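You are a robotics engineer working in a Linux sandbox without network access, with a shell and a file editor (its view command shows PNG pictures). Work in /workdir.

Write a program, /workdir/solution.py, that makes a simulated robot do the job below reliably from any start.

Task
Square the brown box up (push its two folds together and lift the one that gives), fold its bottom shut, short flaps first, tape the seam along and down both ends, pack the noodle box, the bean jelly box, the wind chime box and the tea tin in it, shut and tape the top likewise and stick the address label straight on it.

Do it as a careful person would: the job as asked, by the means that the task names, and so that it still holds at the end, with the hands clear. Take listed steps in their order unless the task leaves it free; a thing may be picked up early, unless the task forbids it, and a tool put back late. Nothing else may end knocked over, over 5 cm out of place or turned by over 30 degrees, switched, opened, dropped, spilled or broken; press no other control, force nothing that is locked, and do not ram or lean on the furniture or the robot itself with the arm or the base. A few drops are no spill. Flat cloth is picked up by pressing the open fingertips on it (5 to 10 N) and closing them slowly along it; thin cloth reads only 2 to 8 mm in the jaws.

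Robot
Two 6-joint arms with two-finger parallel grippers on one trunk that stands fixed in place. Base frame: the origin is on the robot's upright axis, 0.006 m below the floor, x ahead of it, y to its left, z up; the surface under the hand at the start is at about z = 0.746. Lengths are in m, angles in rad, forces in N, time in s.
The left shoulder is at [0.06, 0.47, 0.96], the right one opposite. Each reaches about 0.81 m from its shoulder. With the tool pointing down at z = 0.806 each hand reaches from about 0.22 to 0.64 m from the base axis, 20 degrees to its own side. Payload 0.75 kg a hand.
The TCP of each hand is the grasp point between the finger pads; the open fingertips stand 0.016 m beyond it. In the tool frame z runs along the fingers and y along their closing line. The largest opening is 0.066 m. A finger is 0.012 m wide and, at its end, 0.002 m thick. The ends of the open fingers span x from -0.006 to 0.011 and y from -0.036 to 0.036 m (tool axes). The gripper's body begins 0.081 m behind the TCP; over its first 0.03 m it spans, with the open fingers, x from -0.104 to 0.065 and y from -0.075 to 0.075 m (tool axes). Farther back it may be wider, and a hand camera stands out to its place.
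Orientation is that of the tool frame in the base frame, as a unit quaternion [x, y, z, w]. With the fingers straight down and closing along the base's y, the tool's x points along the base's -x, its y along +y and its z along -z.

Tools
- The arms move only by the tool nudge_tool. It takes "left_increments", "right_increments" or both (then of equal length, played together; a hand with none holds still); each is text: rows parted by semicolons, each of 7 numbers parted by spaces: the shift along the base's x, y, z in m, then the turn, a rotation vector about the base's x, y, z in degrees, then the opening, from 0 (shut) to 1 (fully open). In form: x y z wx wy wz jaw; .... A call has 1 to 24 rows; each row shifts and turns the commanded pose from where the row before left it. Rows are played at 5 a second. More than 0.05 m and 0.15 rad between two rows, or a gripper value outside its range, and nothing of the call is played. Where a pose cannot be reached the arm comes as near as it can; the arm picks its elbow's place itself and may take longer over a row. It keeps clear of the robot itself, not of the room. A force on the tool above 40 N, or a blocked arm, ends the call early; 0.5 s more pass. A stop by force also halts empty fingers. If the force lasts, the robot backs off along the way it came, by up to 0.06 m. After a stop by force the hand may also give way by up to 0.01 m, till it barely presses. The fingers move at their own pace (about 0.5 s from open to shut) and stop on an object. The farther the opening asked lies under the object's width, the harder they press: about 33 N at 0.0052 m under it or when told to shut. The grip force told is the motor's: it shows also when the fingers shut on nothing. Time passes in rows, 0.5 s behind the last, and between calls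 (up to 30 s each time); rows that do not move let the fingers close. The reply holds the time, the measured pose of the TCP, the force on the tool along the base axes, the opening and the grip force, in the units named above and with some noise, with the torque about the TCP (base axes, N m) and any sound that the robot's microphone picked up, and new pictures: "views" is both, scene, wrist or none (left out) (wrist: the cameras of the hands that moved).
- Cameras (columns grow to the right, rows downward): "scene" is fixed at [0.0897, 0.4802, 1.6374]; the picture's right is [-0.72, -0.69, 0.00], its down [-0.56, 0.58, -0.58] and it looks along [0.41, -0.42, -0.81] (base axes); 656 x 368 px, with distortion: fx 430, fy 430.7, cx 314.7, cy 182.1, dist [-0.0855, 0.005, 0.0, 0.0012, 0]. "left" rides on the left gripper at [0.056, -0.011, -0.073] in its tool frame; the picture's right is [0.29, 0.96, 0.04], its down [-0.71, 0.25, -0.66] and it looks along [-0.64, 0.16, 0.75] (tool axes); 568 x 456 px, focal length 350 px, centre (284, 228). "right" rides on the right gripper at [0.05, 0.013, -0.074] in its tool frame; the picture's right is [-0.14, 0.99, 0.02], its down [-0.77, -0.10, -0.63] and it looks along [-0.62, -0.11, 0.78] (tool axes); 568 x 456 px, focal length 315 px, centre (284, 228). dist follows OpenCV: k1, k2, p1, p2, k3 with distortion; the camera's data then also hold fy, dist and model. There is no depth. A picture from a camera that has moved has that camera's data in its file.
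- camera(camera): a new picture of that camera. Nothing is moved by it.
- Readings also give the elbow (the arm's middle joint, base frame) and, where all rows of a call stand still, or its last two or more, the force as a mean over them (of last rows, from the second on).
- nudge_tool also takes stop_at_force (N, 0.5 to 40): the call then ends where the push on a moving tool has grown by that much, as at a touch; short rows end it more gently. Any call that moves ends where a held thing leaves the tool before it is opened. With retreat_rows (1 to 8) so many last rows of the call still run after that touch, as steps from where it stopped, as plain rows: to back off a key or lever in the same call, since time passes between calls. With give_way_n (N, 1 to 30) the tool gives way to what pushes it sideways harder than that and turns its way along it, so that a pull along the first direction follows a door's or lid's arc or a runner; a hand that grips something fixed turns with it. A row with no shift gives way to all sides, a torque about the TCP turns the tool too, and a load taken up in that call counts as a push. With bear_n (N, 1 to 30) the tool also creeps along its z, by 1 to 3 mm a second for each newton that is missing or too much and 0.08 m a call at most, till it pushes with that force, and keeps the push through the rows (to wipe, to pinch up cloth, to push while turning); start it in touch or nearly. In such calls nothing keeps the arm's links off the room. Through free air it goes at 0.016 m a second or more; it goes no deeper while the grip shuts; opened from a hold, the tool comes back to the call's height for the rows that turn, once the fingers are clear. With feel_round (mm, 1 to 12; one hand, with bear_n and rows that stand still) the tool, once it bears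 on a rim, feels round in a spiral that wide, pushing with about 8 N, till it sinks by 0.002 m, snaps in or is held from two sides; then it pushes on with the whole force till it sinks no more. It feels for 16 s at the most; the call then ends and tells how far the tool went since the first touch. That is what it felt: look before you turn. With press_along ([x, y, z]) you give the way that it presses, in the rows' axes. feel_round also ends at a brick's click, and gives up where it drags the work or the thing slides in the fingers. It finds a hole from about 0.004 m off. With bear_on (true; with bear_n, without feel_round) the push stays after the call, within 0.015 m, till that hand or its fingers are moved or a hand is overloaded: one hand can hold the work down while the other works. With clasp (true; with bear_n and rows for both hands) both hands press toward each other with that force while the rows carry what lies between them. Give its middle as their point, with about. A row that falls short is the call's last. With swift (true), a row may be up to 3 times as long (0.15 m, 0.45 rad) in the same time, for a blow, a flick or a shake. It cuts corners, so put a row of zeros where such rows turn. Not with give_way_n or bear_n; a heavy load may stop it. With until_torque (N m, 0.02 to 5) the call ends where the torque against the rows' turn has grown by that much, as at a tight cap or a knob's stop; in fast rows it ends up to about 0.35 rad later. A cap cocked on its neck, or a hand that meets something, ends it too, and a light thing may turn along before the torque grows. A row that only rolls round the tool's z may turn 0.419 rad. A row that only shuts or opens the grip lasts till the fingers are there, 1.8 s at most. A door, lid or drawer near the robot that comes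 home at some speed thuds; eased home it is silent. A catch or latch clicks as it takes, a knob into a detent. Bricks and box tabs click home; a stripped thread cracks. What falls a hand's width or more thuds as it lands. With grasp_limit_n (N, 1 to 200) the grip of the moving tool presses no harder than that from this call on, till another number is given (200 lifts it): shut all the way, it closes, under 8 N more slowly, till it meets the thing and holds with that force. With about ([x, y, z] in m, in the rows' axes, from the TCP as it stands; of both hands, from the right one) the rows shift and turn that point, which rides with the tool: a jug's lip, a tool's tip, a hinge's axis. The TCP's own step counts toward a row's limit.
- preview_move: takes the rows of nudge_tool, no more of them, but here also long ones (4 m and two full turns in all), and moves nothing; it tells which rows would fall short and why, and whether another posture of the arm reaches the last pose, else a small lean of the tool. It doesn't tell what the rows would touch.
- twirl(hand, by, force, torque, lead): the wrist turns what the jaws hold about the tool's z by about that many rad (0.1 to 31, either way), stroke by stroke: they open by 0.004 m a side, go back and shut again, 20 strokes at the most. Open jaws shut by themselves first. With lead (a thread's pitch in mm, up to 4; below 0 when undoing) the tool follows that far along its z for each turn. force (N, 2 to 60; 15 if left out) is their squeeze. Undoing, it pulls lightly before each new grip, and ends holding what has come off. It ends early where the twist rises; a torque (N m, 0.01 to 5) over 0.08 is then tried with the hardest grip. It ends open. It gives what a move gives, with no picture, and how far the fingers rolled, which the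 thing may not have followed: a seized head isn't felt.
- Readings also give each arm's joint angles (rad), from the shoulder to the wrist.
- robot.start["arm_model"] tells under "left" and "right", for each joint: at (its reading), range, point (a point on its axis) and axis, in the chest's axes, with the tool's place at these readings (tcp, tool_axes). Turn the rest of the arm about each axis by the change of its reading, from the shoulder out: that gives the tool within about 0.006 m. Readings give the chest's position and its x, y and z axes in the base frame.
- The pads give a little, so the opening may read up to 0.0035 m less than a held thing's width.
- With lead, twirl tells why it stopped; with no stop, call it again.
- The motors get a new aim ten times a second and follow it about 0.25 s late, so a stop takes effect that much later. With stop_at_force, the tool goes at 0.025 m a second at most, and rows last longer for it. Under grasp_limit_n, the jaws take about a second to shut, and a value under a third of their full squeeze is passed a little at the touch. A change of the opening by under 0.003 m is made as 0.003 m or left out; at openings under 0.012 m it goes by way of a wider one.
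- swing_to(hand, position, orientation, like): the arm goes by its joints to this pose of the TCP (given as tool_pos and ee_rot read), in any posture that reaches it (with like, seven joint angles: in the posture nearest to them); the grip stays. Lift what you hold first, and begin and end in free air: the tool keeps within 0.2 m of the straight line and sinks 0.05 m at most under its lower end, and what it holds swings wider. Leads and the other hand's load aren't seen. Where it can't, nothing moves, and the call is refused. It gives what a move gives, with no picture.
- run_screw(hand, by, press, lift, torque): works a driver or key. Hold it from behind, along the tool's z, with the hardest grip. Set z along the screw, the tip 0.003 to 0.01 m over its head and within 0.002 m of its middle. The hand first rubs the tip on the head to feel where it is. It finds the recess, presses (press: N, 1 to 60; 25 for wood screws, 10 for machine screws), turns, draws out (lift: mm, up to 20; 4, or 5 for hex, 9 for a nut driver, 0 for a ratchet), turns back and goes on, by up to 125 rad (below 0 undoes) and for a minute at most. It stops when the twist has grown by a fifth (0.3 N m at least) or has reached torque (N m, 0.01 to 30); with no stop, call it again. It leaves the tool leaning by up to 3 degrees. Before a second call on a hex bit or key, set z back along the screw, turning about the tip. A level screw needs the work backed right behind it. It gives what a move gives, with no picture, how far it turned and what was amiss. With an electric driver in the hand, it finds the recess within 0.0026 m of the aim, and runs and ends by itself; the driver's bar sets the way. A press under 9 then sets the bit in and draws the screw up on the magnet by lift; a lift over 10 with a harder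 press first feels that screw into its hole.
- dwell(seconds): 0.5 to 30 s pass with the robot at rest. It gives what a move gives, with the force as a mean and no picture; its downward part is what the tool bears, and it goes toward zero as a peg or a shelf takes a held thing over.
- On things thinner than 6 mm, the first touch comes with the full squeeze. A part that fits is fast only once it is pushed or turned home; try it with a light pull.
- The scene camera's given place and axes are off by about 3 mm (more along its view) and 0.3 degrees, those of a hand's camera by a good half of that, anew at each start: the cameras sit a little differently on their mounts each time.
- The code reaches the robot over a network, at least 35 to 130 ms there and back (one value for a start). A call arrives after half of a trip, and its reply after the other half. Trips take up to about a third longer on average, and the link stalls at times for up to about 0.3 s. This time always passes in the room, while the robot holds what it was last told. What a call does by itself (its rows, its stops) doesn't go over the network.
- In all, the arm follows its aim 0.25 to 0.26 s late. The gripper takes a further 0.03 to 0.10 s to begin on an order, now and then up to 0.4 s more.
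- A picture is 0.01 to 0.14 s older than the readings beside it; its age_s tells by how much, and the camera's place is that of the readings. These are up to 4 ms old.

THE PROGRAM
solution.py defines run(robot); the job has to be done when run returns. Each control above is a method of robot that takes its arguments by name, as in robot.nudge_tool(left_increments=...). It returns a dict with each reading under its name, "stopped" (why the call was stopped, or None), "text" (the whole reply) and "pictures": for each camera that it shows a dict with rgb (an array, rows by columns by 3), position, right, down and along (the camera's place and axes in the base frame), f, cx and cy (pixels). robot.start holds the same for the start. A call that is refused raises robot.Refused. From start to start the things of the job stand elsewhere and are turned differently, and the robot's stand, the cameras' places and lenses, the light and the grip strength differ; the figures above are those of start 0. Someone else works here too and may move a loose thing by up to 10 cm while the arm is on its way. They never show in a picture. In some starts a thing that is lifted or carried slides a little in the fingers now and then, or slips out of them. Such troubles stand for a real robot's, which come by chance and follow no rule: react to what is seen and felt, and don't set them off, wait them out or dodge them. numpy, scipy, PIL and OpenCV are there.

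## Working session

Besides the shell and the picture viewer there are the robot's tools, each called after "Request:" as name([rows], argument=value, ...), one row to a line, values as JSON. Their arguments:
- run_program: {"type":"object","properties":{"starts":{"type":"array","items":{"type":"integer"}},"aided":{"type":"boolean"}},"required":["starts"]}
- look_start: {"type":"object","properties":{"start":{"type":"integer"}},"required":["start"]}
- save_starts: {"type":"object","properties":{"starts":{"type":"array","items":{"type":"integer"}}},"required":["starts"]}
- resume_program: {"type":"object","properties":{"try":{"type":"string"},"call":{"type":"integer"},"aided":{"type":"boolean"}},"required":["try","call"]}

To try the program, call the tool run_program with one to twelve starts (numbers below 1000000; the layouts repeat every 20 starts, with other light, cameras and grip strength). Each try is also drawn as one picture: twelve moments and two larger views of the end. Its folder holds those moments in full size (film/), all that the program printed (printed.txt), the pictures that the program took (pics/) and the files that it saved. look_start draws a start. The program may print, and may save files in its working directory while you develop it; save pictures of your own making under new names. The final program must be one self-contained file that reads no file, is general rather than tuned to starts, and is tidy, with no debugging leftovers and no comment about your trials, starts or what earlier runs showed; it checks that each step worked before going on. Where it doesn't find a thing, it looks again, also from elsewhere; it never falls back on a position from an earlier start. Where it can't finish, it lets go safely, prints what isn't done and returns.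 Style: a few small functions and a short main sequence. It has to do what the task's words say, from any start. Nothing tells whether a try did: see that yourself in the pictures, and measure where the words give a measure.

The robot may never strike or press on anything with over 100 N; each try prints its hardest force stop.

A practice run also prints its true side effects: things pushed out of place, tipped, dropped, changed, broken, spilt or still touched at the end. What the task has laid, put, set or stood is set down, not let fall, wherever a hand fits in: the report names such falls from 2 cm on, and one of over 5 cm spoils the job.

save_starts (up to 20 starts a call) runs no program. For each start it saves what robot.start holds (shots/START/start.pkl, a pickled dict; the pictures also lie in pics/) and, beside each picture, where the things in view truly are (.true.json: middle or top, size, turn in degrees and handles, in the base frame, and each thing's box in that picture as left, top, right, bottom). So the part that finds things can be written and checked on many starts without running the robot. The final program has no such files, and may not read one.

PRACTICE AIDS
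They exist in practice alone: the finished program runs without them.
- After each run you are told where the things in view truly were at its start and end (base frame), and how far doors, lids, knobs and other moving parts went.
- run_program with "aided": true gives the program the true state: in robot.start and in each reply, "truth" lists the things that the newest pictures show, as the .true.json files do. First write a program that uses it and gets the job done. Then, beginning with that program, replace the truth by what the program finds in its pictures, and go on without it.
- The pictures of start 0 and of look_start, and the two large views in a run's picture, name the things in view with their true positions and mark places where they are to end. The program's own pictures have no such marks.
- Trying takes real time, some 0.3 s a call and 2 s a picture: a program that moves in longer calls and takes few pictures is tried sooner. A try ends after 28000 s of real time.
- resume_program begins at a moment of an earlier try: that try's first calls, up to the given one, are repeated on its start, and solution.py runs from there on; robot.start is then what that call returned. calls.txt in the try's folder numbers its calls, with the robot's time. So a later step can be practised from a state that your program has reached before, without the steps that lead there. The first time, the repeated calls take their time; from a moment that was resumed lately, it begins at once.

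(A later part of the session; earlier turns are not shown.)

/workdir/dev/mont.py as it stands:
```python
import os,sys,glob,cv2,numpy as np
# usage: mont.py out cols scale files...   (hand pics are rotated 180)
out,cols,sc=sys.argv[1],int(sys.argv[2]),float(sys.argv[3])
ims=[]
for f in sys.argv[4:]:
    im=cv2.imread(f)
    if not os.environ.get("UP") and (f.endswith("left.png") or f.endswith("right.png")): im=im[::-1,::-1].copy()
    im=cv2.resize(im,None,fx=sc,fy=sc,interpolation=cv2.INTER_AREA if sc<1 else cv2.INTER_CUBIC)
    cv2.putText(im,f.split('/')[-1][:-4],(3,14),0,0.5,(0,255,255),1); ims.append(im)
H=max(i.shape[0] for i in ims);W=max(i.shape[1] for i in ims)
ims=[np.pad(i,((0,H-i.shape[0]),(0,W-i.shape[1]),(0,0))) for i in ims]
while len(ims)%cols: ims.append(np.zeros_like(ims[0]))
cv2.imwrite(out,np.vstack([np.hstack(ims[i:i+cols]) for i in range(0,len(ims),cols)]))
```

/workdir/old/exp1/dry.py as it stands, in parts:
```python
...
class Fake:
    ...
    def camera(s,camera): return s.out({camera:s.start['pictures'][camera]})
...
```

View /workdir/tmp/proof202.png

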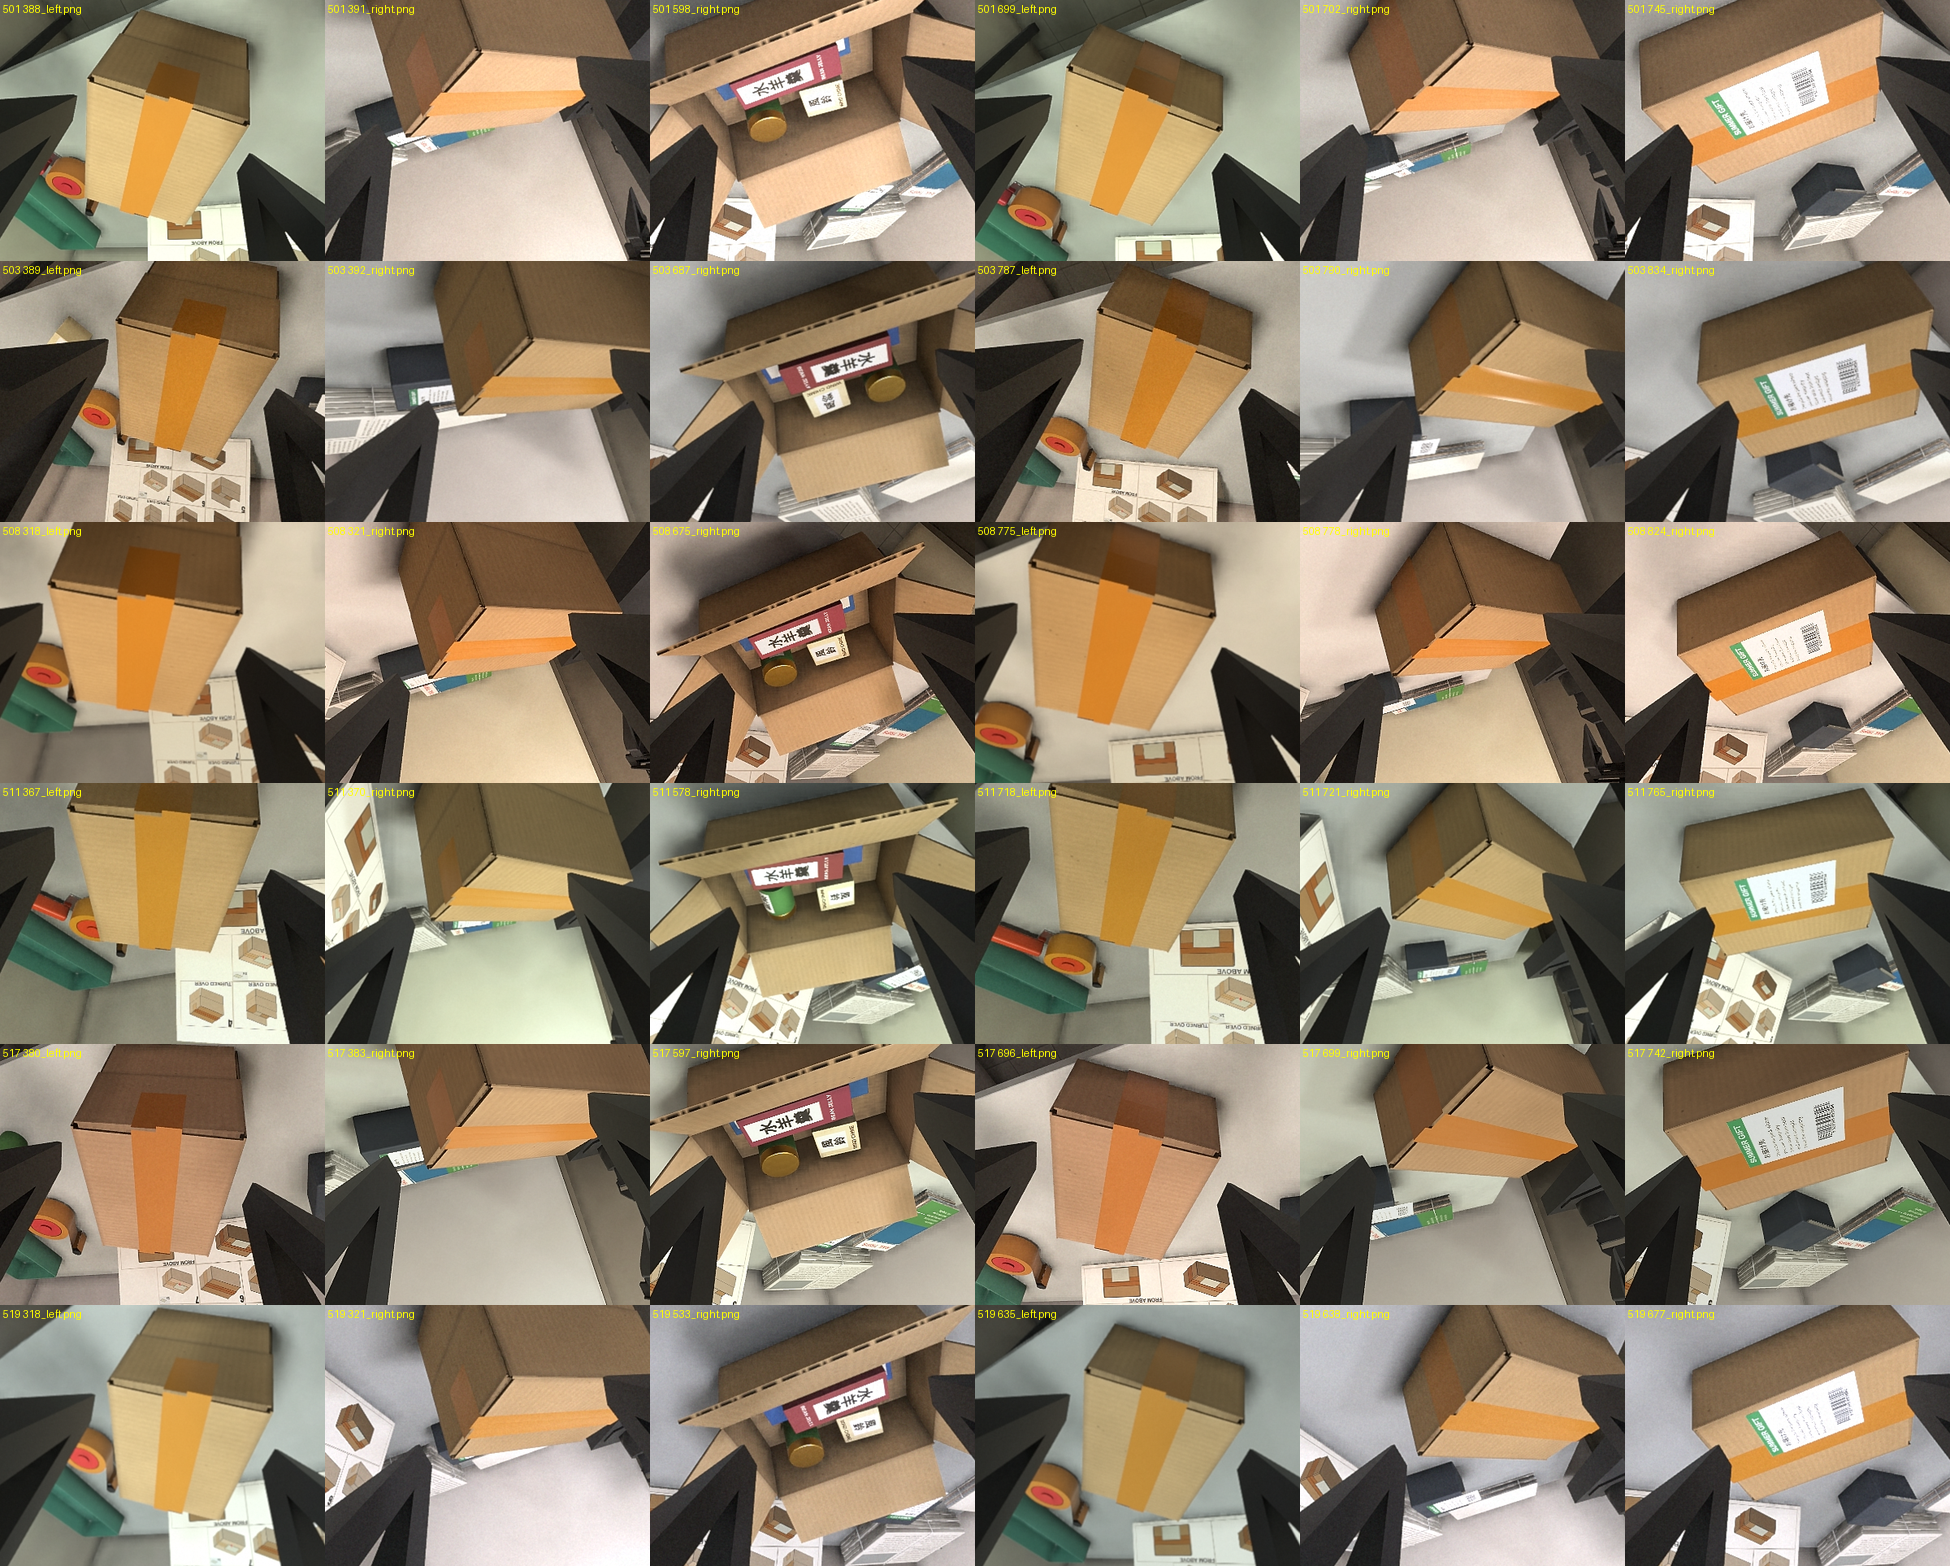

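```bash
cd /workdir && for a in "503 545 660" "508 400 680" "511 535 585"; do set -- $a; ls runs/202_start$1/pics | grep -v json | sort -n | awk -F_ -v a=$2 -v b=$3 '$1>=a && $1<=b' | sed 's/.png//; s/_left/L/; s/_right/R/; s/_scene/S/' | tr '\n' ' '; echo; done; sed -n 545,574p runs/202_start503/calls.txt | awk '{printf "%s:%s ", $1,substr($4,1,3)}'
```

```text
546R 549R 555R 568R 571L 574R 577S 580L 583L 586L 589L 596L 608L 611L 614L 617L 623L 630L 633L 636L 639L 646L 659L 
400L 403L 408L 424L 427L 430R 432S 435L 438L 444L 460L 463L 466R 468S 471L 474L 481L 495L 498L 504L 515L 518L 527L 538L 541L 548L 566L 569R 571S 574L 577L 580L 583L 586L 589L 593R 596R 599R 602R 605R 608S 611L 614L 621L 635L 638L 641R 643S 646R 649R 655R 669R 672L 675R 678S 
537L 541L 544R 546S 549R 552R 558R 572R 575L 578R 580S 583L 
545:nud 546:nud 547:nud 548:nud 549:nud 550:dwe 551:cam 552:nud 553:nud 554:nud 555:nud 556:swi 557:nud 558:nud 559:nud 560:nud 561:dwe 562:cam 563:nud 564:dwe 565:cam 566:nud 567:dwe 568:cam 569:nud 570:dwe 571:cam 572:swi 573:nud 574:nud 
```

```bash
cd /workdir && A=runs/202_start503/pics; B=runs/202_start508/pics; C=runs/202_start511/pics; python3 dev/mont.py tmp/m.png 5 0.6 $A/596_left.png $A/608_left.png $A/623_left.png $A/633_left.png $A/646_left.png $B/481_left.png $B/504_left.png $B/548_left.png $B/566_left.png $B/611_left.png $C/552_right.png $C/558_right.png $C/572_right.png $C/575_left.png $C/578_right.png
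```

```text
(no output)
```

View /workdir/tmp/m.png

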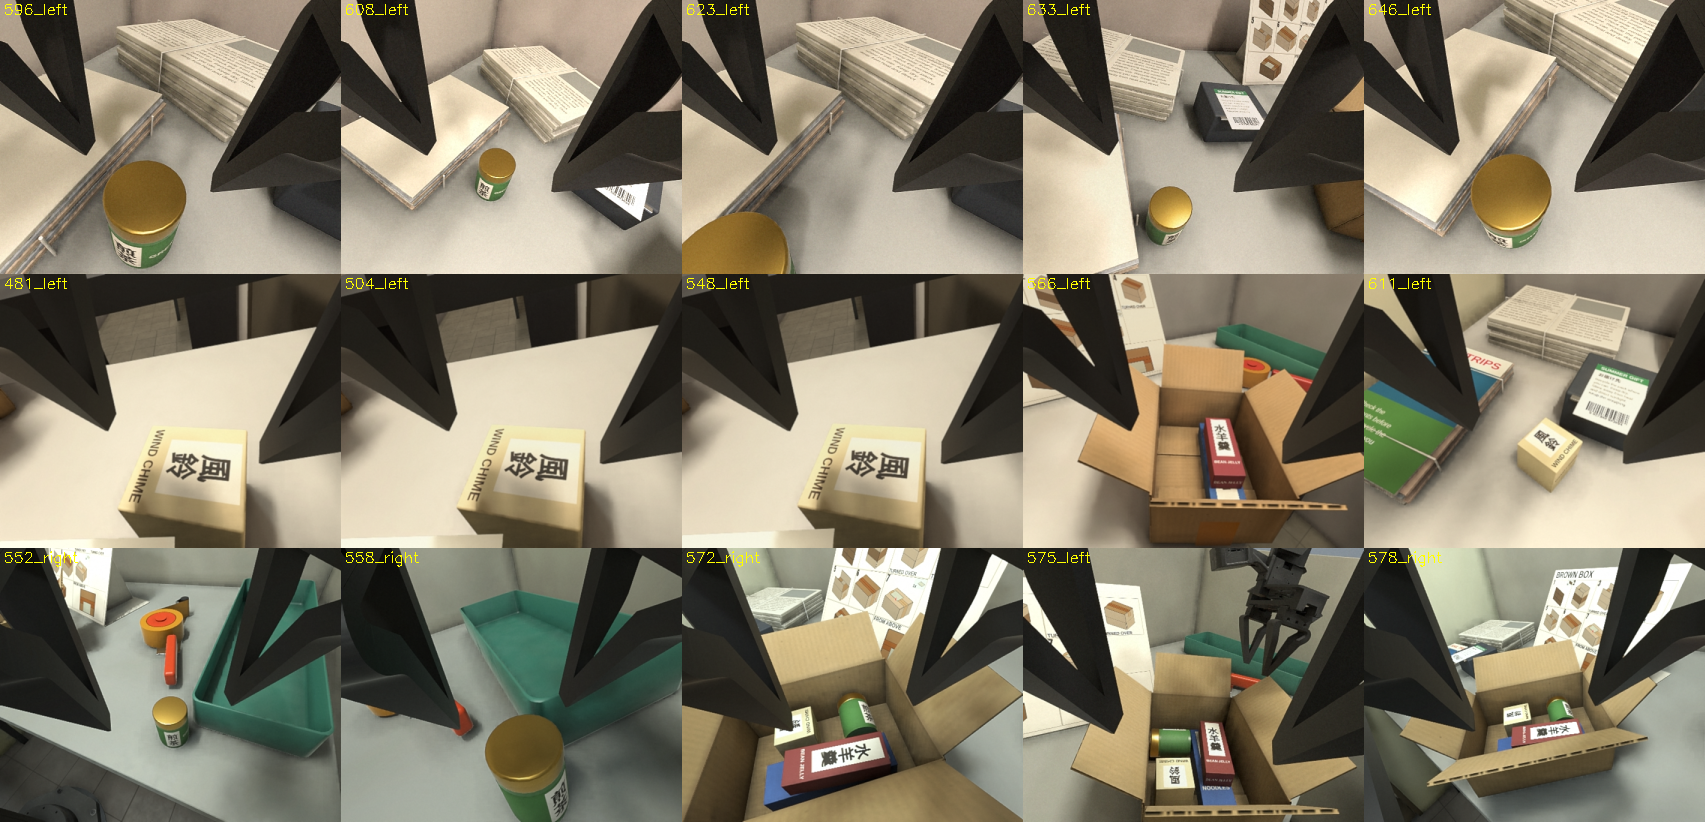

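```bash
cd /workdir; cp solution.py old/solution_201.py; sed -n '/^def pack/,/^def shut_top/p' src/g_box.py | head -60; sed -n 436,462p runs/202_start508/calls.txt | awk '{printf "%s:%s:%s ", $1,$2,substr($4,1,3)}'; echo; python3 - <<'EOF'
import glob,os
fs=sorted(glob.glob('runs/202_start508/pics/*.png'),key=lambda f:int(os.path.basename(f).split('_')[0]))[3:]
cs=[l.split()[0] for l in open('runs/202_start508/calls.txt') if 'camera' in l]
print([(os.path.basename(f)[:5],c) for f,c in zip(fs,cs) if 465<int(os.path.basename(f).split('_')[0])<510])
EOF
```

```text
def pack(bench, kind):
    for last in (False, True):
        thing = bench.find(kind)
        arm, plan = way_to_move(bench, thing, places_in_box(bench, thing))
        if plan.cost < 1.6 or last:
            break
        set_aside(bench, kind)
    transfer(bench, kind, arm, plan)
    view = bench.look(arm, bench.things[kind].T[:3, 3], 0, 62, 0.33)
    bench.things[kind], share = bench.refine(bench.things[kind], [view], 0.001)
    if not bench.find_box(flaps=3).holds(bench.things[kind]) or share < 0.25:
        found, share = bench.locate(kind, bench.scan())
        if share > 0.5 and not bench.box.holds(found):
            bench.things[kind] = found
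            raise Missed(f"the {kind.name} is not in the box")


def span_short_flaps(bench):
    """Fold the short flaps of the full box, and leave the left hand spanning the gap between them."""
    box, left, right = bench.box, bench.left, bench.right
    hands = {left: partial(from_beside, box.rim(2), lean=-20, spin=-1, last_roll=18, along=(-0.012, -0.045)),
             right: partial(from_beside, box.rim(0), lean=-30, roll=10, last_roll=5, narrower=OPEN - 0.04, along=(0.012, -0.008))}
    first = box.upper[SHORT].mean()
    advance = prepare(bench, hands, [(first, 0.02)] + sweep(first - 8, 99), opening=[OPEN])
    bench.grip([right], 0.04)
    advance(sweep(first - 8, 99))
    bench.wait(5)
    spanning = shift(0.041 * box.T[:3, 0]) @ hands[left](left, 99, 1e-6, opening=OPEN)
    bench.go(left, left.pressing(spanning, -3 * Z), left.pressing(raised(spanning, -0.012), -9 * Z), speed=0.04)
    left.busy, box.upper[SHORT] = True, 90
    bench.go(right, raised(right.aim @ shift(0, 0, -0.05), 0.03), speed=0.06)


def shut_top(bench):
436:866.9:nud 437:867.9:dwe 438:868.0:cam 439:869.0:nud 440:869.7:nud 441:870.5:nud 442:871.8:nud 443:873.2:nud 444:875.2:nud 445:876.8:nud 446:877.9:nud 447:882.0:nud 448:885.9:nud 449:889.7:nud 450:890.7:dwe 451:890.8:cam 452:893.2:nud 453:894.3:dwe 454:894.3:cam 455:898.1:nud 456:902.6:nud 457:906.8:nud 458:908.2:nud 459:909.2:dwe 460:909.2:cam 461:910.3:nud 462:911.6:nud 
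[('466_r', '423'), ('468_s', '425'), ('471_l', '428'), ('474_l', '431'), ('481_l', '438'), ('495_l', '451'), ('498_l', '454'), ('504_l', '460')]
```

```bash
cd /workdir && cat > solution.py <<'EOF'
import numpy as np
from scipy.spatial.transform import Rotation
def run(robot):
    s=robot.start
    R=Rotation.from_quat(s['left_ee_rot']).as_matrix(); p=np.array(s['left_tool_pos'])
    print(s['stopped'],p,s['left_contact_force'],s['left_gripper_width'],s['left_grasp_force'],R.round(2).tolist())
    for c in ('left','scene'):
        for t in robot.camera(camera=c)['truth']:
            if 'chime' in t['name']: print(c,{k:t[k] for k in ('centre','yaw','tilt','size') if k in t},((np.array(t['centre'])-p)@R).round(3))
EOF
```

```text
(no output)
```

Request:
resume_program(try="202_start508", call=443, aided=true)

```text
start 508: the program ran to its end; ended at 873 s after 2 calls; force stops 0; side effects: gift chime is still touched; picture: runs/203_start508/film.png
truly, at the start (base frame, m): brown box middle [0.462, 0.032, 0.743], turned -98.0 degrees; noodle box middle [0.468, 0.23, 0.758], turned -99.0 degrees; brown box inside top [0.418, 0.038, 0.825], turned -98.0 degrees; bean jelly box middle [0.416, 0.362, 0.757], turned -86.0 degrees; wind chime box middle [0.558, 0.336, 0.769], turned -15.0 degrees; tea tin middle [0.514, -0.303, 0.775], turned -113.0 degrees; address label middle [0.653, 0.292, 0.816], turned -93.0 degrees; brown box back bottom flap middle [0.35, -0.114, 0.752], turned to 0.0 degrees (shut 90.0, open 0.0); brown box back wall middle [0.44, -0.127, 0.752], turned to 178.0 degrees (shut 90.0, open 0.0); brown box right wall middle [0.435, -0.162, 0.746], turned to 2.0 degrees (shut 90.0, open 0.0); brown box front bottom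 flap middle [0.372, 0.044, 0.743], turned to 0.0 degrees (shut 90.0, open 0.0); brown box left bottom flap middle [0.381, 0.079, 0.75], turned to 0.0 degrees (shut 90.0, open 0.0); brown box back top flap middle [0.53, -0.14, 0.752], turned to 0.0 degrees (shut 90.0, open 0.0); brown box left wall middle [0.467, 0.066, 0.75], turned to 2.0 degrees (shut 90.0, open 0.0); brown box front top flap middle [0.553, 0.019, 0.743], turned to 0.0 degrees (shut 90.0, open 0.0); brown box left top flap middle [0.554, 0.054, 0.75], turned to 0.0 degrees (shut 90.0, open 0.0)
truly, at the end (base frame, m): brown box middle [0.491, 0.04, 0.794], turned -37.0 degrees; noodle box middle [0.428, -0.045, 0.765], turned 53.0 degrees; bean jelly box middle [0.428, -0.046, 0.797], turned -128.0 degrees; wind chime box middle [0.558, 0.34, 0.769], turned -15.0 degrees; tea tin middle [0.375, -0.515, 0.775], turned -108.0 degrees; address label middle [0.653, 0.292, 0.816], turned -93.0 degrees; label feeder middle [0.679, 0.291, 0.779], turned -93.0 degrees; magazine bundle middle [0.576, 0.551, 0.758], turned -91.0 degrees; brown box front top flap middle [0.51, 0.066, 0.869], turned to -52.5 degrees (shut 90.0, open 0.0); newspaper bundle middle [0.878, 0.438, 0.773], turned -90.0 degrees; brown box front bottom flap middle [0.467, 0.007, 0.743], turned to 90.1 degrees (shut 90.0, open 0.0); brown box left wall middle [0.346, 0.046, 0.794], turned to 92.2 degrees (shut 90.0, open 0.0); brown box left bottom flap middle [0.378, 0.02, 0.747], turned to 89.9 degrees (shut 90.0, open 0.0); brown box left top flap middle [0.328, 0.061, 0.874], turned to -35.3 degrees (shut 90.0, open 0.0); brown box right bottom flap middle [0.502, -0.068, 0.747], turned to 89.9 degrees (shut 90.0, open 0.0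); brown box right wall middle [0.533, -0.094, 0.794], turned to 92.2 degrees (shut 90.0, open 0.0)
truly, parts that move: brown box back bottom flap turns from 90 (shut) to 0 (open) degrees: 0 at the start, -0.1 to 90.3 on the way, 90.1 at the end; brown box back wall turns from 90 (shut) to 0 (open) degrees: 178 at the start, 45 to 178 on the way, 87.8 at the end; brown box right wall turns from 90 (shut) to 0 (open) degrees: 2 at the start, 2 to 135 on the way, 92.2 at the end; brown box front bottom flap turns from 90 (shut) to 0 (open) degrees: 0 at the start, -1 to 90.3 on the way, 90.1 at the end; brown box left bottom flap turns from 90 (shut) to 0 (open) degrees: 0 at the start, 0 to 148.2 on the way, 89.9 at the end; brown box back top flap turns from 90 (shut) to 0 (open) degrees: 0 at the start, -86.4 to 1.1 on the way, -50.3 at the end; brown box left wall turns from 90 (shut) to 0 (open) degrees: 2 at the start, 2 to 135 on the way, 92.2 at the end; brown box front top flap turns from 90 (shut) to 0 (open) degrees: 0 at the start, -90.1 to 1.3 on the way, -52.5 at the end
None [0.5553 0.3424 0.7956] [6.7, -1.3, 5.6] 0.0596 10.9 [[0.95, -0.23, -0.23], [-0.27, -0.94, -0.19], [-0.17, 0.25, -0.95]]
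left {'centre': [0.558, 0.34, 0.769], 'yaw': -15.0, 'tilt': 0, 'size': [0.055, 0.057, 0.055]} [ 0.008 -0.005  0.025]
scene {'centre': [0.558, 0.34, 0.769], 'yaw': -15.0, 'tilt': 0, 'size': [0.055, 0.057, 0.055]} [ 0.008 -0.005  0.025]
```

```bash
cd /workdir && cp old/solution_201.py solution.py; d=runs/$(ls -t runs | head -1); echo $d; cat $d/printed.txt; B=runs/202_start508/pics; python3 dev/mont.py tmp/m.png 3 0.8 $B/471_left.png $B/474_left.png $d/pics/*left.png
```

```text
runs/203_start508
None [0.5553 0.3424 0.7956] [6.7, -1.3, 5.6] 0.0596 10.9 [[0.95, -0.23, -0.23], [-0.27, -0.94, -0.19], [-0.17, 0.25, -0.95]]
left {'centre': [0.558, 0.34, 0.769], 'yaw': -15.0, 'tilt': 0, 'size': [0.055, 0.057, 0.055]} [ 0.008 -0.005  0.025]
scene {'centre': [0.558, 0.34, 0.769], 'yaw': -15.0, 'tilt': 0, 'size': [0.055, 0.057, 0.055]} [ 0.008 -0.005  0.025]
```

View /workdir/tmp/m.png

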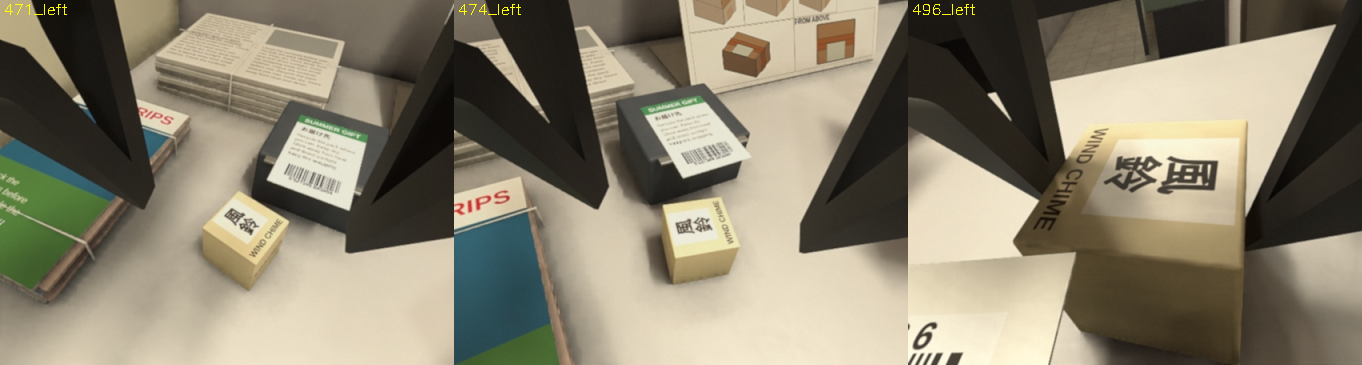

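```bash
cd /workdir && cmp solution.py runs/202_start519/solution.py && echo same && wc -l solution.py && ls src && grep -n "def take" -A 62 src/f_hands.py | head -120
```

```text
same
2361 solution.py
a_geom.py
b_arm.py
c_view.py
d_things.py
e_bench.py
f_hands.py
g_box.py
h_tape.py
i_label.py
j_main.py
51:def take(bench, arm, kind, plan):
52-    """Check that a thing is still there, and shut the fingers on it."""
53-    if not bench.other(arm).busy:
54-        bench.park(bench.other(arm))
55-    bench.reach(arm, plan)
56-    thing = bench.things[kind]
57-    spin, pitch, roll, along = (plan.choice.get(name, 0) for name in ("spin", "pitch", "roll", "along"))
58-    bench.go(arm, raised(grasp(hold_on(thing, spin, along), pitch, roll), 0.045))
59-    bench.settle(arm)
60-    seen = from_close_by(bench, arm, thing)
61-    T = grasp(hold_on(seen, spin, along), pitch, roll)
62-    bench.go(arm, raised(grasp(hold_on(seen, spin, along + kind.run_in), pitch, roll), 0.032), speed=0.05)
63-    bench.settle(arm)
64-    bench.go(arm, T, speed=0.04)
65-    bench.grip([arm], 0, kind.force)
66-    squarely = spin if kind is TIN else round(spin / 90) * 90
67-    arm.carry(seen.moved(inv(grasp(hold_on(seen, squarely, along), pitch))))
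68-    if abs(arm.width - np.ptp(arm.cargo[-1].corners[:, 1])) > max(0.006, abs(roll) / 1800):
69-        raise Missed(f"the fingers did not shut well on the {kind.name}")
70-    bench.things[kind] = seen
71-    if kind is GUN and not bench.gun_place:
72-        bench.gun_place = seen
73-
74-
75-def release(bench, arm, T, opening):
76-    """Let go of what the hand holds, which has come to rest with the tool at T."""
77-    bench.grip([arm], opening)
78-    bench.things[arm.held.kind] = arm.held.moved(T).lying()
79-    arm.carry()
80-
81-
82-def let_go(bench, arm):
83-    """Open the hand and draw it back and up."""
84-    arm.carry()
85-    bench.grip([arm], min(arm.width + 0.012, OPEN))
86-    arm.busy, back = False, raised(arm.aim @ shift(0, 0, -0.04), 0.01)
87-    with suppress(Trouble):
88-        bench.go(arm, back, speed=0.06)
89-        bench.go(arm, over(arm, back, bench.headroom(back)))
90-
91-
92-def again(bench, attempt, *arguments):
93-    """Make an attempt at handling a thing, and make it anew where the thing was missed."""
94-    for last in (False, False, False, True):
95-        try:
96-            return attempt(bench, *arguments)
97-        except Missed:
98-            if last:
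99-                raise
100-            let_go(bench, min(bench.arms, key=lambda arm: (arm.busy, not arm.cargo, arm.at[2, 3])))
101-
102-
103-def way_to_move(bench, thing, moves):
104-    """The arm and the best plan for moving a thing. Each move is a function from its hold to where that may go."""
105-    def way_of(opening, spin, pitch, roll, along, move):
106-        usual, hold = hold_on(thing, spin), hold_on(thing, spin, along)
107-        here, there = grasp(hold, pitch, roll), grasp(move(usual) @ inv(usual) @ hold, pitch)
108-        return [over(arm, here, ABOVE), here, over(arm, there, bench.headroom(there)), raised(there, 0.04), there]
109-
110-    def plan_for(holds, rolls):
111-        return arm.choose(way_of, bench.room() + beside, touched, [2] * (kind is not GUN), opening=kind.openings(thing.size),
112-                          spin=kind.spins, pitch=kind.pitches, roll=rolls, along=holds, move=moves)
113-
```

```bash
cd /workdir; cat build.sh; ls runs | tail -15
```

```text
#!/bin/bash
# the real, self-contained program
cd /workdir; cat src/*.py | grep -v '^ *print(\("\|np\)' > solution.py; python3 -c "import ast;ast.parse(open('solution.py').read())"; wc -l solution.py
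199_start407
199_start413
200_start402
201_start502
201_start505
201_start507
201_start512
201_start514
202_start501
202_start503
202_start508
202_start511
202_start517
202_start519
203_start508
```

```bash
cd /workdir && sed -n 1,50p src/f_hands.py && sed -n 113,260p src/f_hands.py
```

```text
# ---------------------------------------------------------------- taking and putting things

ABOVE = CEILING + 0.03
NOSE_ROOM = 0.1  # the gun's nose keeps so far from the table's edge, so that it comes down on the table even if it sags


def raised(T, height):
    return shift(0, 0, height) @ T


def hold_on(thing, spin, along=0):
    """The level frame at the place where the fingertips take a thing."""
    return thing.T @ shift(thing.kind.hold(thing.size) + along * X) @ turn(Z, spin)


def grasp(hold, pitch, roll=0):
    return tip_at(hold @ turn(X, roll), (0, 0, 0), (sin(pitch), 0, -cos(pitch)), Y)


def over(arm, T, height):
    """The pose so high over T; near the end of its reach the hand leans back there."""
    tip = pose((T @ TIP)[:3, 3])
    lean = np.interp(norm(apply(raised(T, height), -HAND * Z) - arm.shoulder), (0.51, 0.58), (0, 16))
    return raised(tip @ turn(unit(np.cross(tip[:3, 3] - arm.shoulder, Z)), lean) @ inv(tip) @ T, height)


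def feel_table(bench, arm):
    """Lower the fingertips in small steps till they are held up, and tell how high they are then."""
    def lowest(T):
        return arm.hand_points(T, arm.opening)[:, 2].min()

    for height in bench.table[2, 3] + np.arange(0.002, -0.014, -0.002):
        bench.go(arm, raised(arm.aim, height - lowest(arm.aim)), speed=0.03)
        if lowest(arm.at) - height > (0.001 if arm.force > 17 else 0.005):
            break
    return lowest(arm.at)


def from_close_by(bench, arm, thing):
    """The thing as the hand over it sees it. A poor view stops the hand, unless a second search has found the thing unmoved."""
    seen, share = bench.refine(thing, [bench.snap(arm)], 0.001, (30, 16, 8, 4, 3))
    off = max(apart(seen.T, thing.T) / (0.012, 0.12))
    if off < 1 and share > 0.2 + 0.2 * off:
        return seen
    if apart(thing.T, bench.doubted)[0] < 0.006:
        return thing
    bench.doubted = thing.T
    raise Missed(f"the {thing.kind.name} has moved")



    kind, arm = thing.kind, bench.nearest_arm(thing.T)
    beside = [block for block in bench.loose(kind) if not bench.box.holds(block)]
    touched = bench.carton() + bench.loose() + [bench.top()]
    plan = plan_for([0], (0, 12, -12))
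    for too_hard, rolls in ((1.3, (0, 12, -12)), (2, (22, -22)), (2, (32, -32))):
        if plan.cost > too_hard:
            plan = min(plan, plan_for(kind.other_holds, rolls), key=lambda plan: plan.cost)
    return arm, plan


def put(bench, arm, way, opening):
    """Bring what the hand holds down by a way of three poses, and leave it there."""
    if arm.held.kind is not GUN:
        bench.reach(arm, Plan(0, arm.effort(way)[1], way, opening, None))
        bench.go(arm, way[1], speed=0.07)
        bench.settle(arm)
    bench.go(arm, raised(way[2], -0.003), speed=0.03)
    release(bench, arm, way[2], min(opening, arm.width + 0.012))
    bench.go(arm, way[1], way[0], speed=0.07)


def transfer(bench, kind, arm, plan):
    """Lift a thing over to another place; the heavy gun is slid there."""
    take(bench, arm, kind, plan)
    if kind is not GUN:
        bench.go(arm, raised(arm.aim, 0.035), plan.way[0], speed=0.05)
    put(bench, arm, plan.way[2:], plan.opening)


def obstacles(bench, kind):
    """What a thing that is set down on the table has to keep away from."""
    rims = [span(bench.table, (-1, -1, -1), corner) for corner in ((-0.015, 1, 1), (1, -0.61, 1))]
    return bench.loose(kind) + bench.carton() + bench.room() + rims


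def opened_box(bench):
    """The box as it will stand to be packed."""
    return Carton(level(*bench.work_spot, bench.table[2, 3] + TOP, ASLANT), 90, (-36, -50) * 2, (90,) * 4)


def on_spot(bench, thing):
    """How far a thing reaches into the room that the box needs on its work spot."""
    return SWING - clearance(vec(*bench.work_spot, thing.T[2, 3])[None], thing.blocks(), SWING)


def lifting(bench, gun, spin=180):
    """The way down to the gun's handle and up again. Held flat, the gun would sag, so its nose trails on the table."""
    def tilted(tilt, aside):
        move = nose @ turn(leftward, tilt) @ inv(nose)
        T = raised(move @ here, gun.T[2, 3] - gun.moved(move).foot())
        nearer = np.clip(norm(apply(T, -HAND * Z) - shoulder) - 0.45, 0, (inv(bench.table) @ nose)[0, 3] - NOSE_ROOM)
        return shift((aside * leftward - nearer * np.cross(leftward, Z)) * ramp(tilt, 0, 30)) @ T

    def in_the_way(aside):
        return bench.clutter_near(gun.moved(tilted(48, aside) @ inv(here)), 0.03)

    shoulder, nose, here = bench.right.shoulder, pose((gun.T @ ROLLER.T)[:3, 3]), grasp(hold_on(gun, spin), 0)
    leftward = unit(np.cross(Z, here[:3, 3] - shoulder))
    aside = min((0, 0.02, 0.04, 0.06), key=in_the_way)
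    way = [tilted(tilt, aside) for tilt in (0, 12, 24, 36, 48)]
    return [raised(way[0], ABOVE)] + way + [raised(way[-1], 0.05)]


def gun_lane(bench):
    """The points that the gun passes through as it is lifted, also if it then sags."""
    gun = bench.things[GUN]
    way = lifting(bench, gun)[1:]
    sagged = way[-1] @ TIP @ turn(Y, -20) @ inv(TIP)
    return np.vstack([apply(T @ inv(way[0]), skins(gun.blocks())) for T in densely(way) + [sagged]])


def too_far(bench, gun):
    """How far the gun lies beyond where the right hand can lift it."""
    return max(norm(hold_on(gun, 0)[:2, 3] - bench.right.shoulder[:2]) - 0.51, 0)


def note_gun_moved(bench):
    """See how far the gun has come from where it was taken. Far from where it was put, someone else has moved it."""
    put_at = bench.things[GUN]
    bench.examine(put_at)
    after = bench.things[GUN] if apart(bench.things[GUN].T, put_at.T)[0] < 0.04 else put_at
    bench.gun_home, bench.gun_place = inv(after.T) @ bench.gun_place.T @ bench.gun_home, None


def slide_gun(bench, places):
    gun = bench.things[GUN]
    transfer(bench, GUN, *way_to_move(bench, gun, [(T @ inv(gun.T)).dot for T in places]))
    note_gun_moved(bench)


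def best_places(places, drawback):
    """The places with the least drawback, each bettered by small shifts and turns; the best one comes first."""
    def bettered(T):
        for step in (0.016, 0.016, 0.008, 0.008, 0.004):
            near = [T @ level(step * x, step * y, 0, 600 * step * yaw) for x, y, yaw in (0 * Z, X, -X, Y, -Y, Z, -Z)]
            T = min(near, key=drawback)
        return T

    places = sorted(map(bettered, sorted(places, key=drawback)[:20]), key=drawback)
    return [T for T in places if drawback(T) < drawback(places[0]) + 0.03]


def clear_gun(bench, points=np.zeros((1, 3))):
    """Slide the gun into reach, and just out of the way of a hand that is to pass through the points."""
    def drawback(T):
        moved = gun._replace(T=T)
        room = min(clearance(points, moved.blocks()) + 0.01, clearance(apply(T, own), others), 0.022)
        return apart(T, gun.T) @ (1, 0.1) + 3 * too_far(bench, moved) - 20 * room + 0.002 * bench.clutter_near(moved, 0.01)

    gun, others, own = bench.find(GUN), obstacles(bench, GUN), skins(GUN.bulk(GUN.size))
    steps = np.linspace(-0.12, 0.12, 7)
    places = [gun.T @ level(x, y, 0, yaw) for x, y, yaw in itertools.product(steps, steps, (0, -20, 20))]
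    slide_gun(bench, best_places(places, drawback)[:3])


def fetch_gun(bench):
    """Slide the gun back to where it was taken, if it has slipped from the fingers."""
    if bench.gun_place:
        bench.find(GUN)
        slide_gun(bench, [bench.gun_place.T])


def return_gun(bench):
    for _ in range(2):
        if max(apart(bench.gun_home, BASE) / (0.025, 0.25)) > 1:
            slide_gun(bench, [bench.find(GUN).T @ bench.gun_home])


def set_aside(bench, kind, points=np.zeros((1, 3))):
    """Move a thing to where it is easy to get at, and out of the way of a hand that is to pass through the points."""
    def drawback(T):
        own, fingers = thing._replace(T=T).blocks()[0], Block(T @ shift(0, 0, 0.03), vec(thing.size[0], 0.1, 0.06))
        column = own._replace(size=own.size + Z)
        room = min(clearance(own.skin, others, 0.014), clearance(bench.clutter, [column], 0.01) + 0.004)
        return (0.1 * abs(norm(T[:2, 3] - shoulder) - 0.4) + 2 * on_spot(bench, thing._replace(T=T)) - 20 * room
                - clearance(apply(T, [0.14 * Z]), opened, 0.1) - clearance(fingers.skin, others, 0.05)
                - 3 * clearance(lane, [own], 0.014) - clearance(lane[::5], [column], 0.014) - 3 * clearance(points, [own], 0.025))

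    thing, opened, others = bench.find(kind), opened_box(bench).blocks(), obstacles(bench, kind)
    arm = bench.nearest_arm(thing.T)
    shoulder, lane = arm.shoulder[:2], gun_lane(bench)[::2]
    places = [min((level(*shoulder, bench.table[2, 3], arm.sign * bearing) @ level(out, 0, 0, yaw)
                   for bearing in range(-20, 50, 4)), key=drawback)
              for out in np.arange(0.25, 0.53, 0.03) for yaw in (0, -30, 30, -60, 60, 90)]
    moves = [lambda hold, T=T: T @ shift(kind.hold(thing.size)) for T in best_places(places + [thing.T], drawback)]
    transfer(bench, kind, *way_to_move(bench, thing, moves))
```

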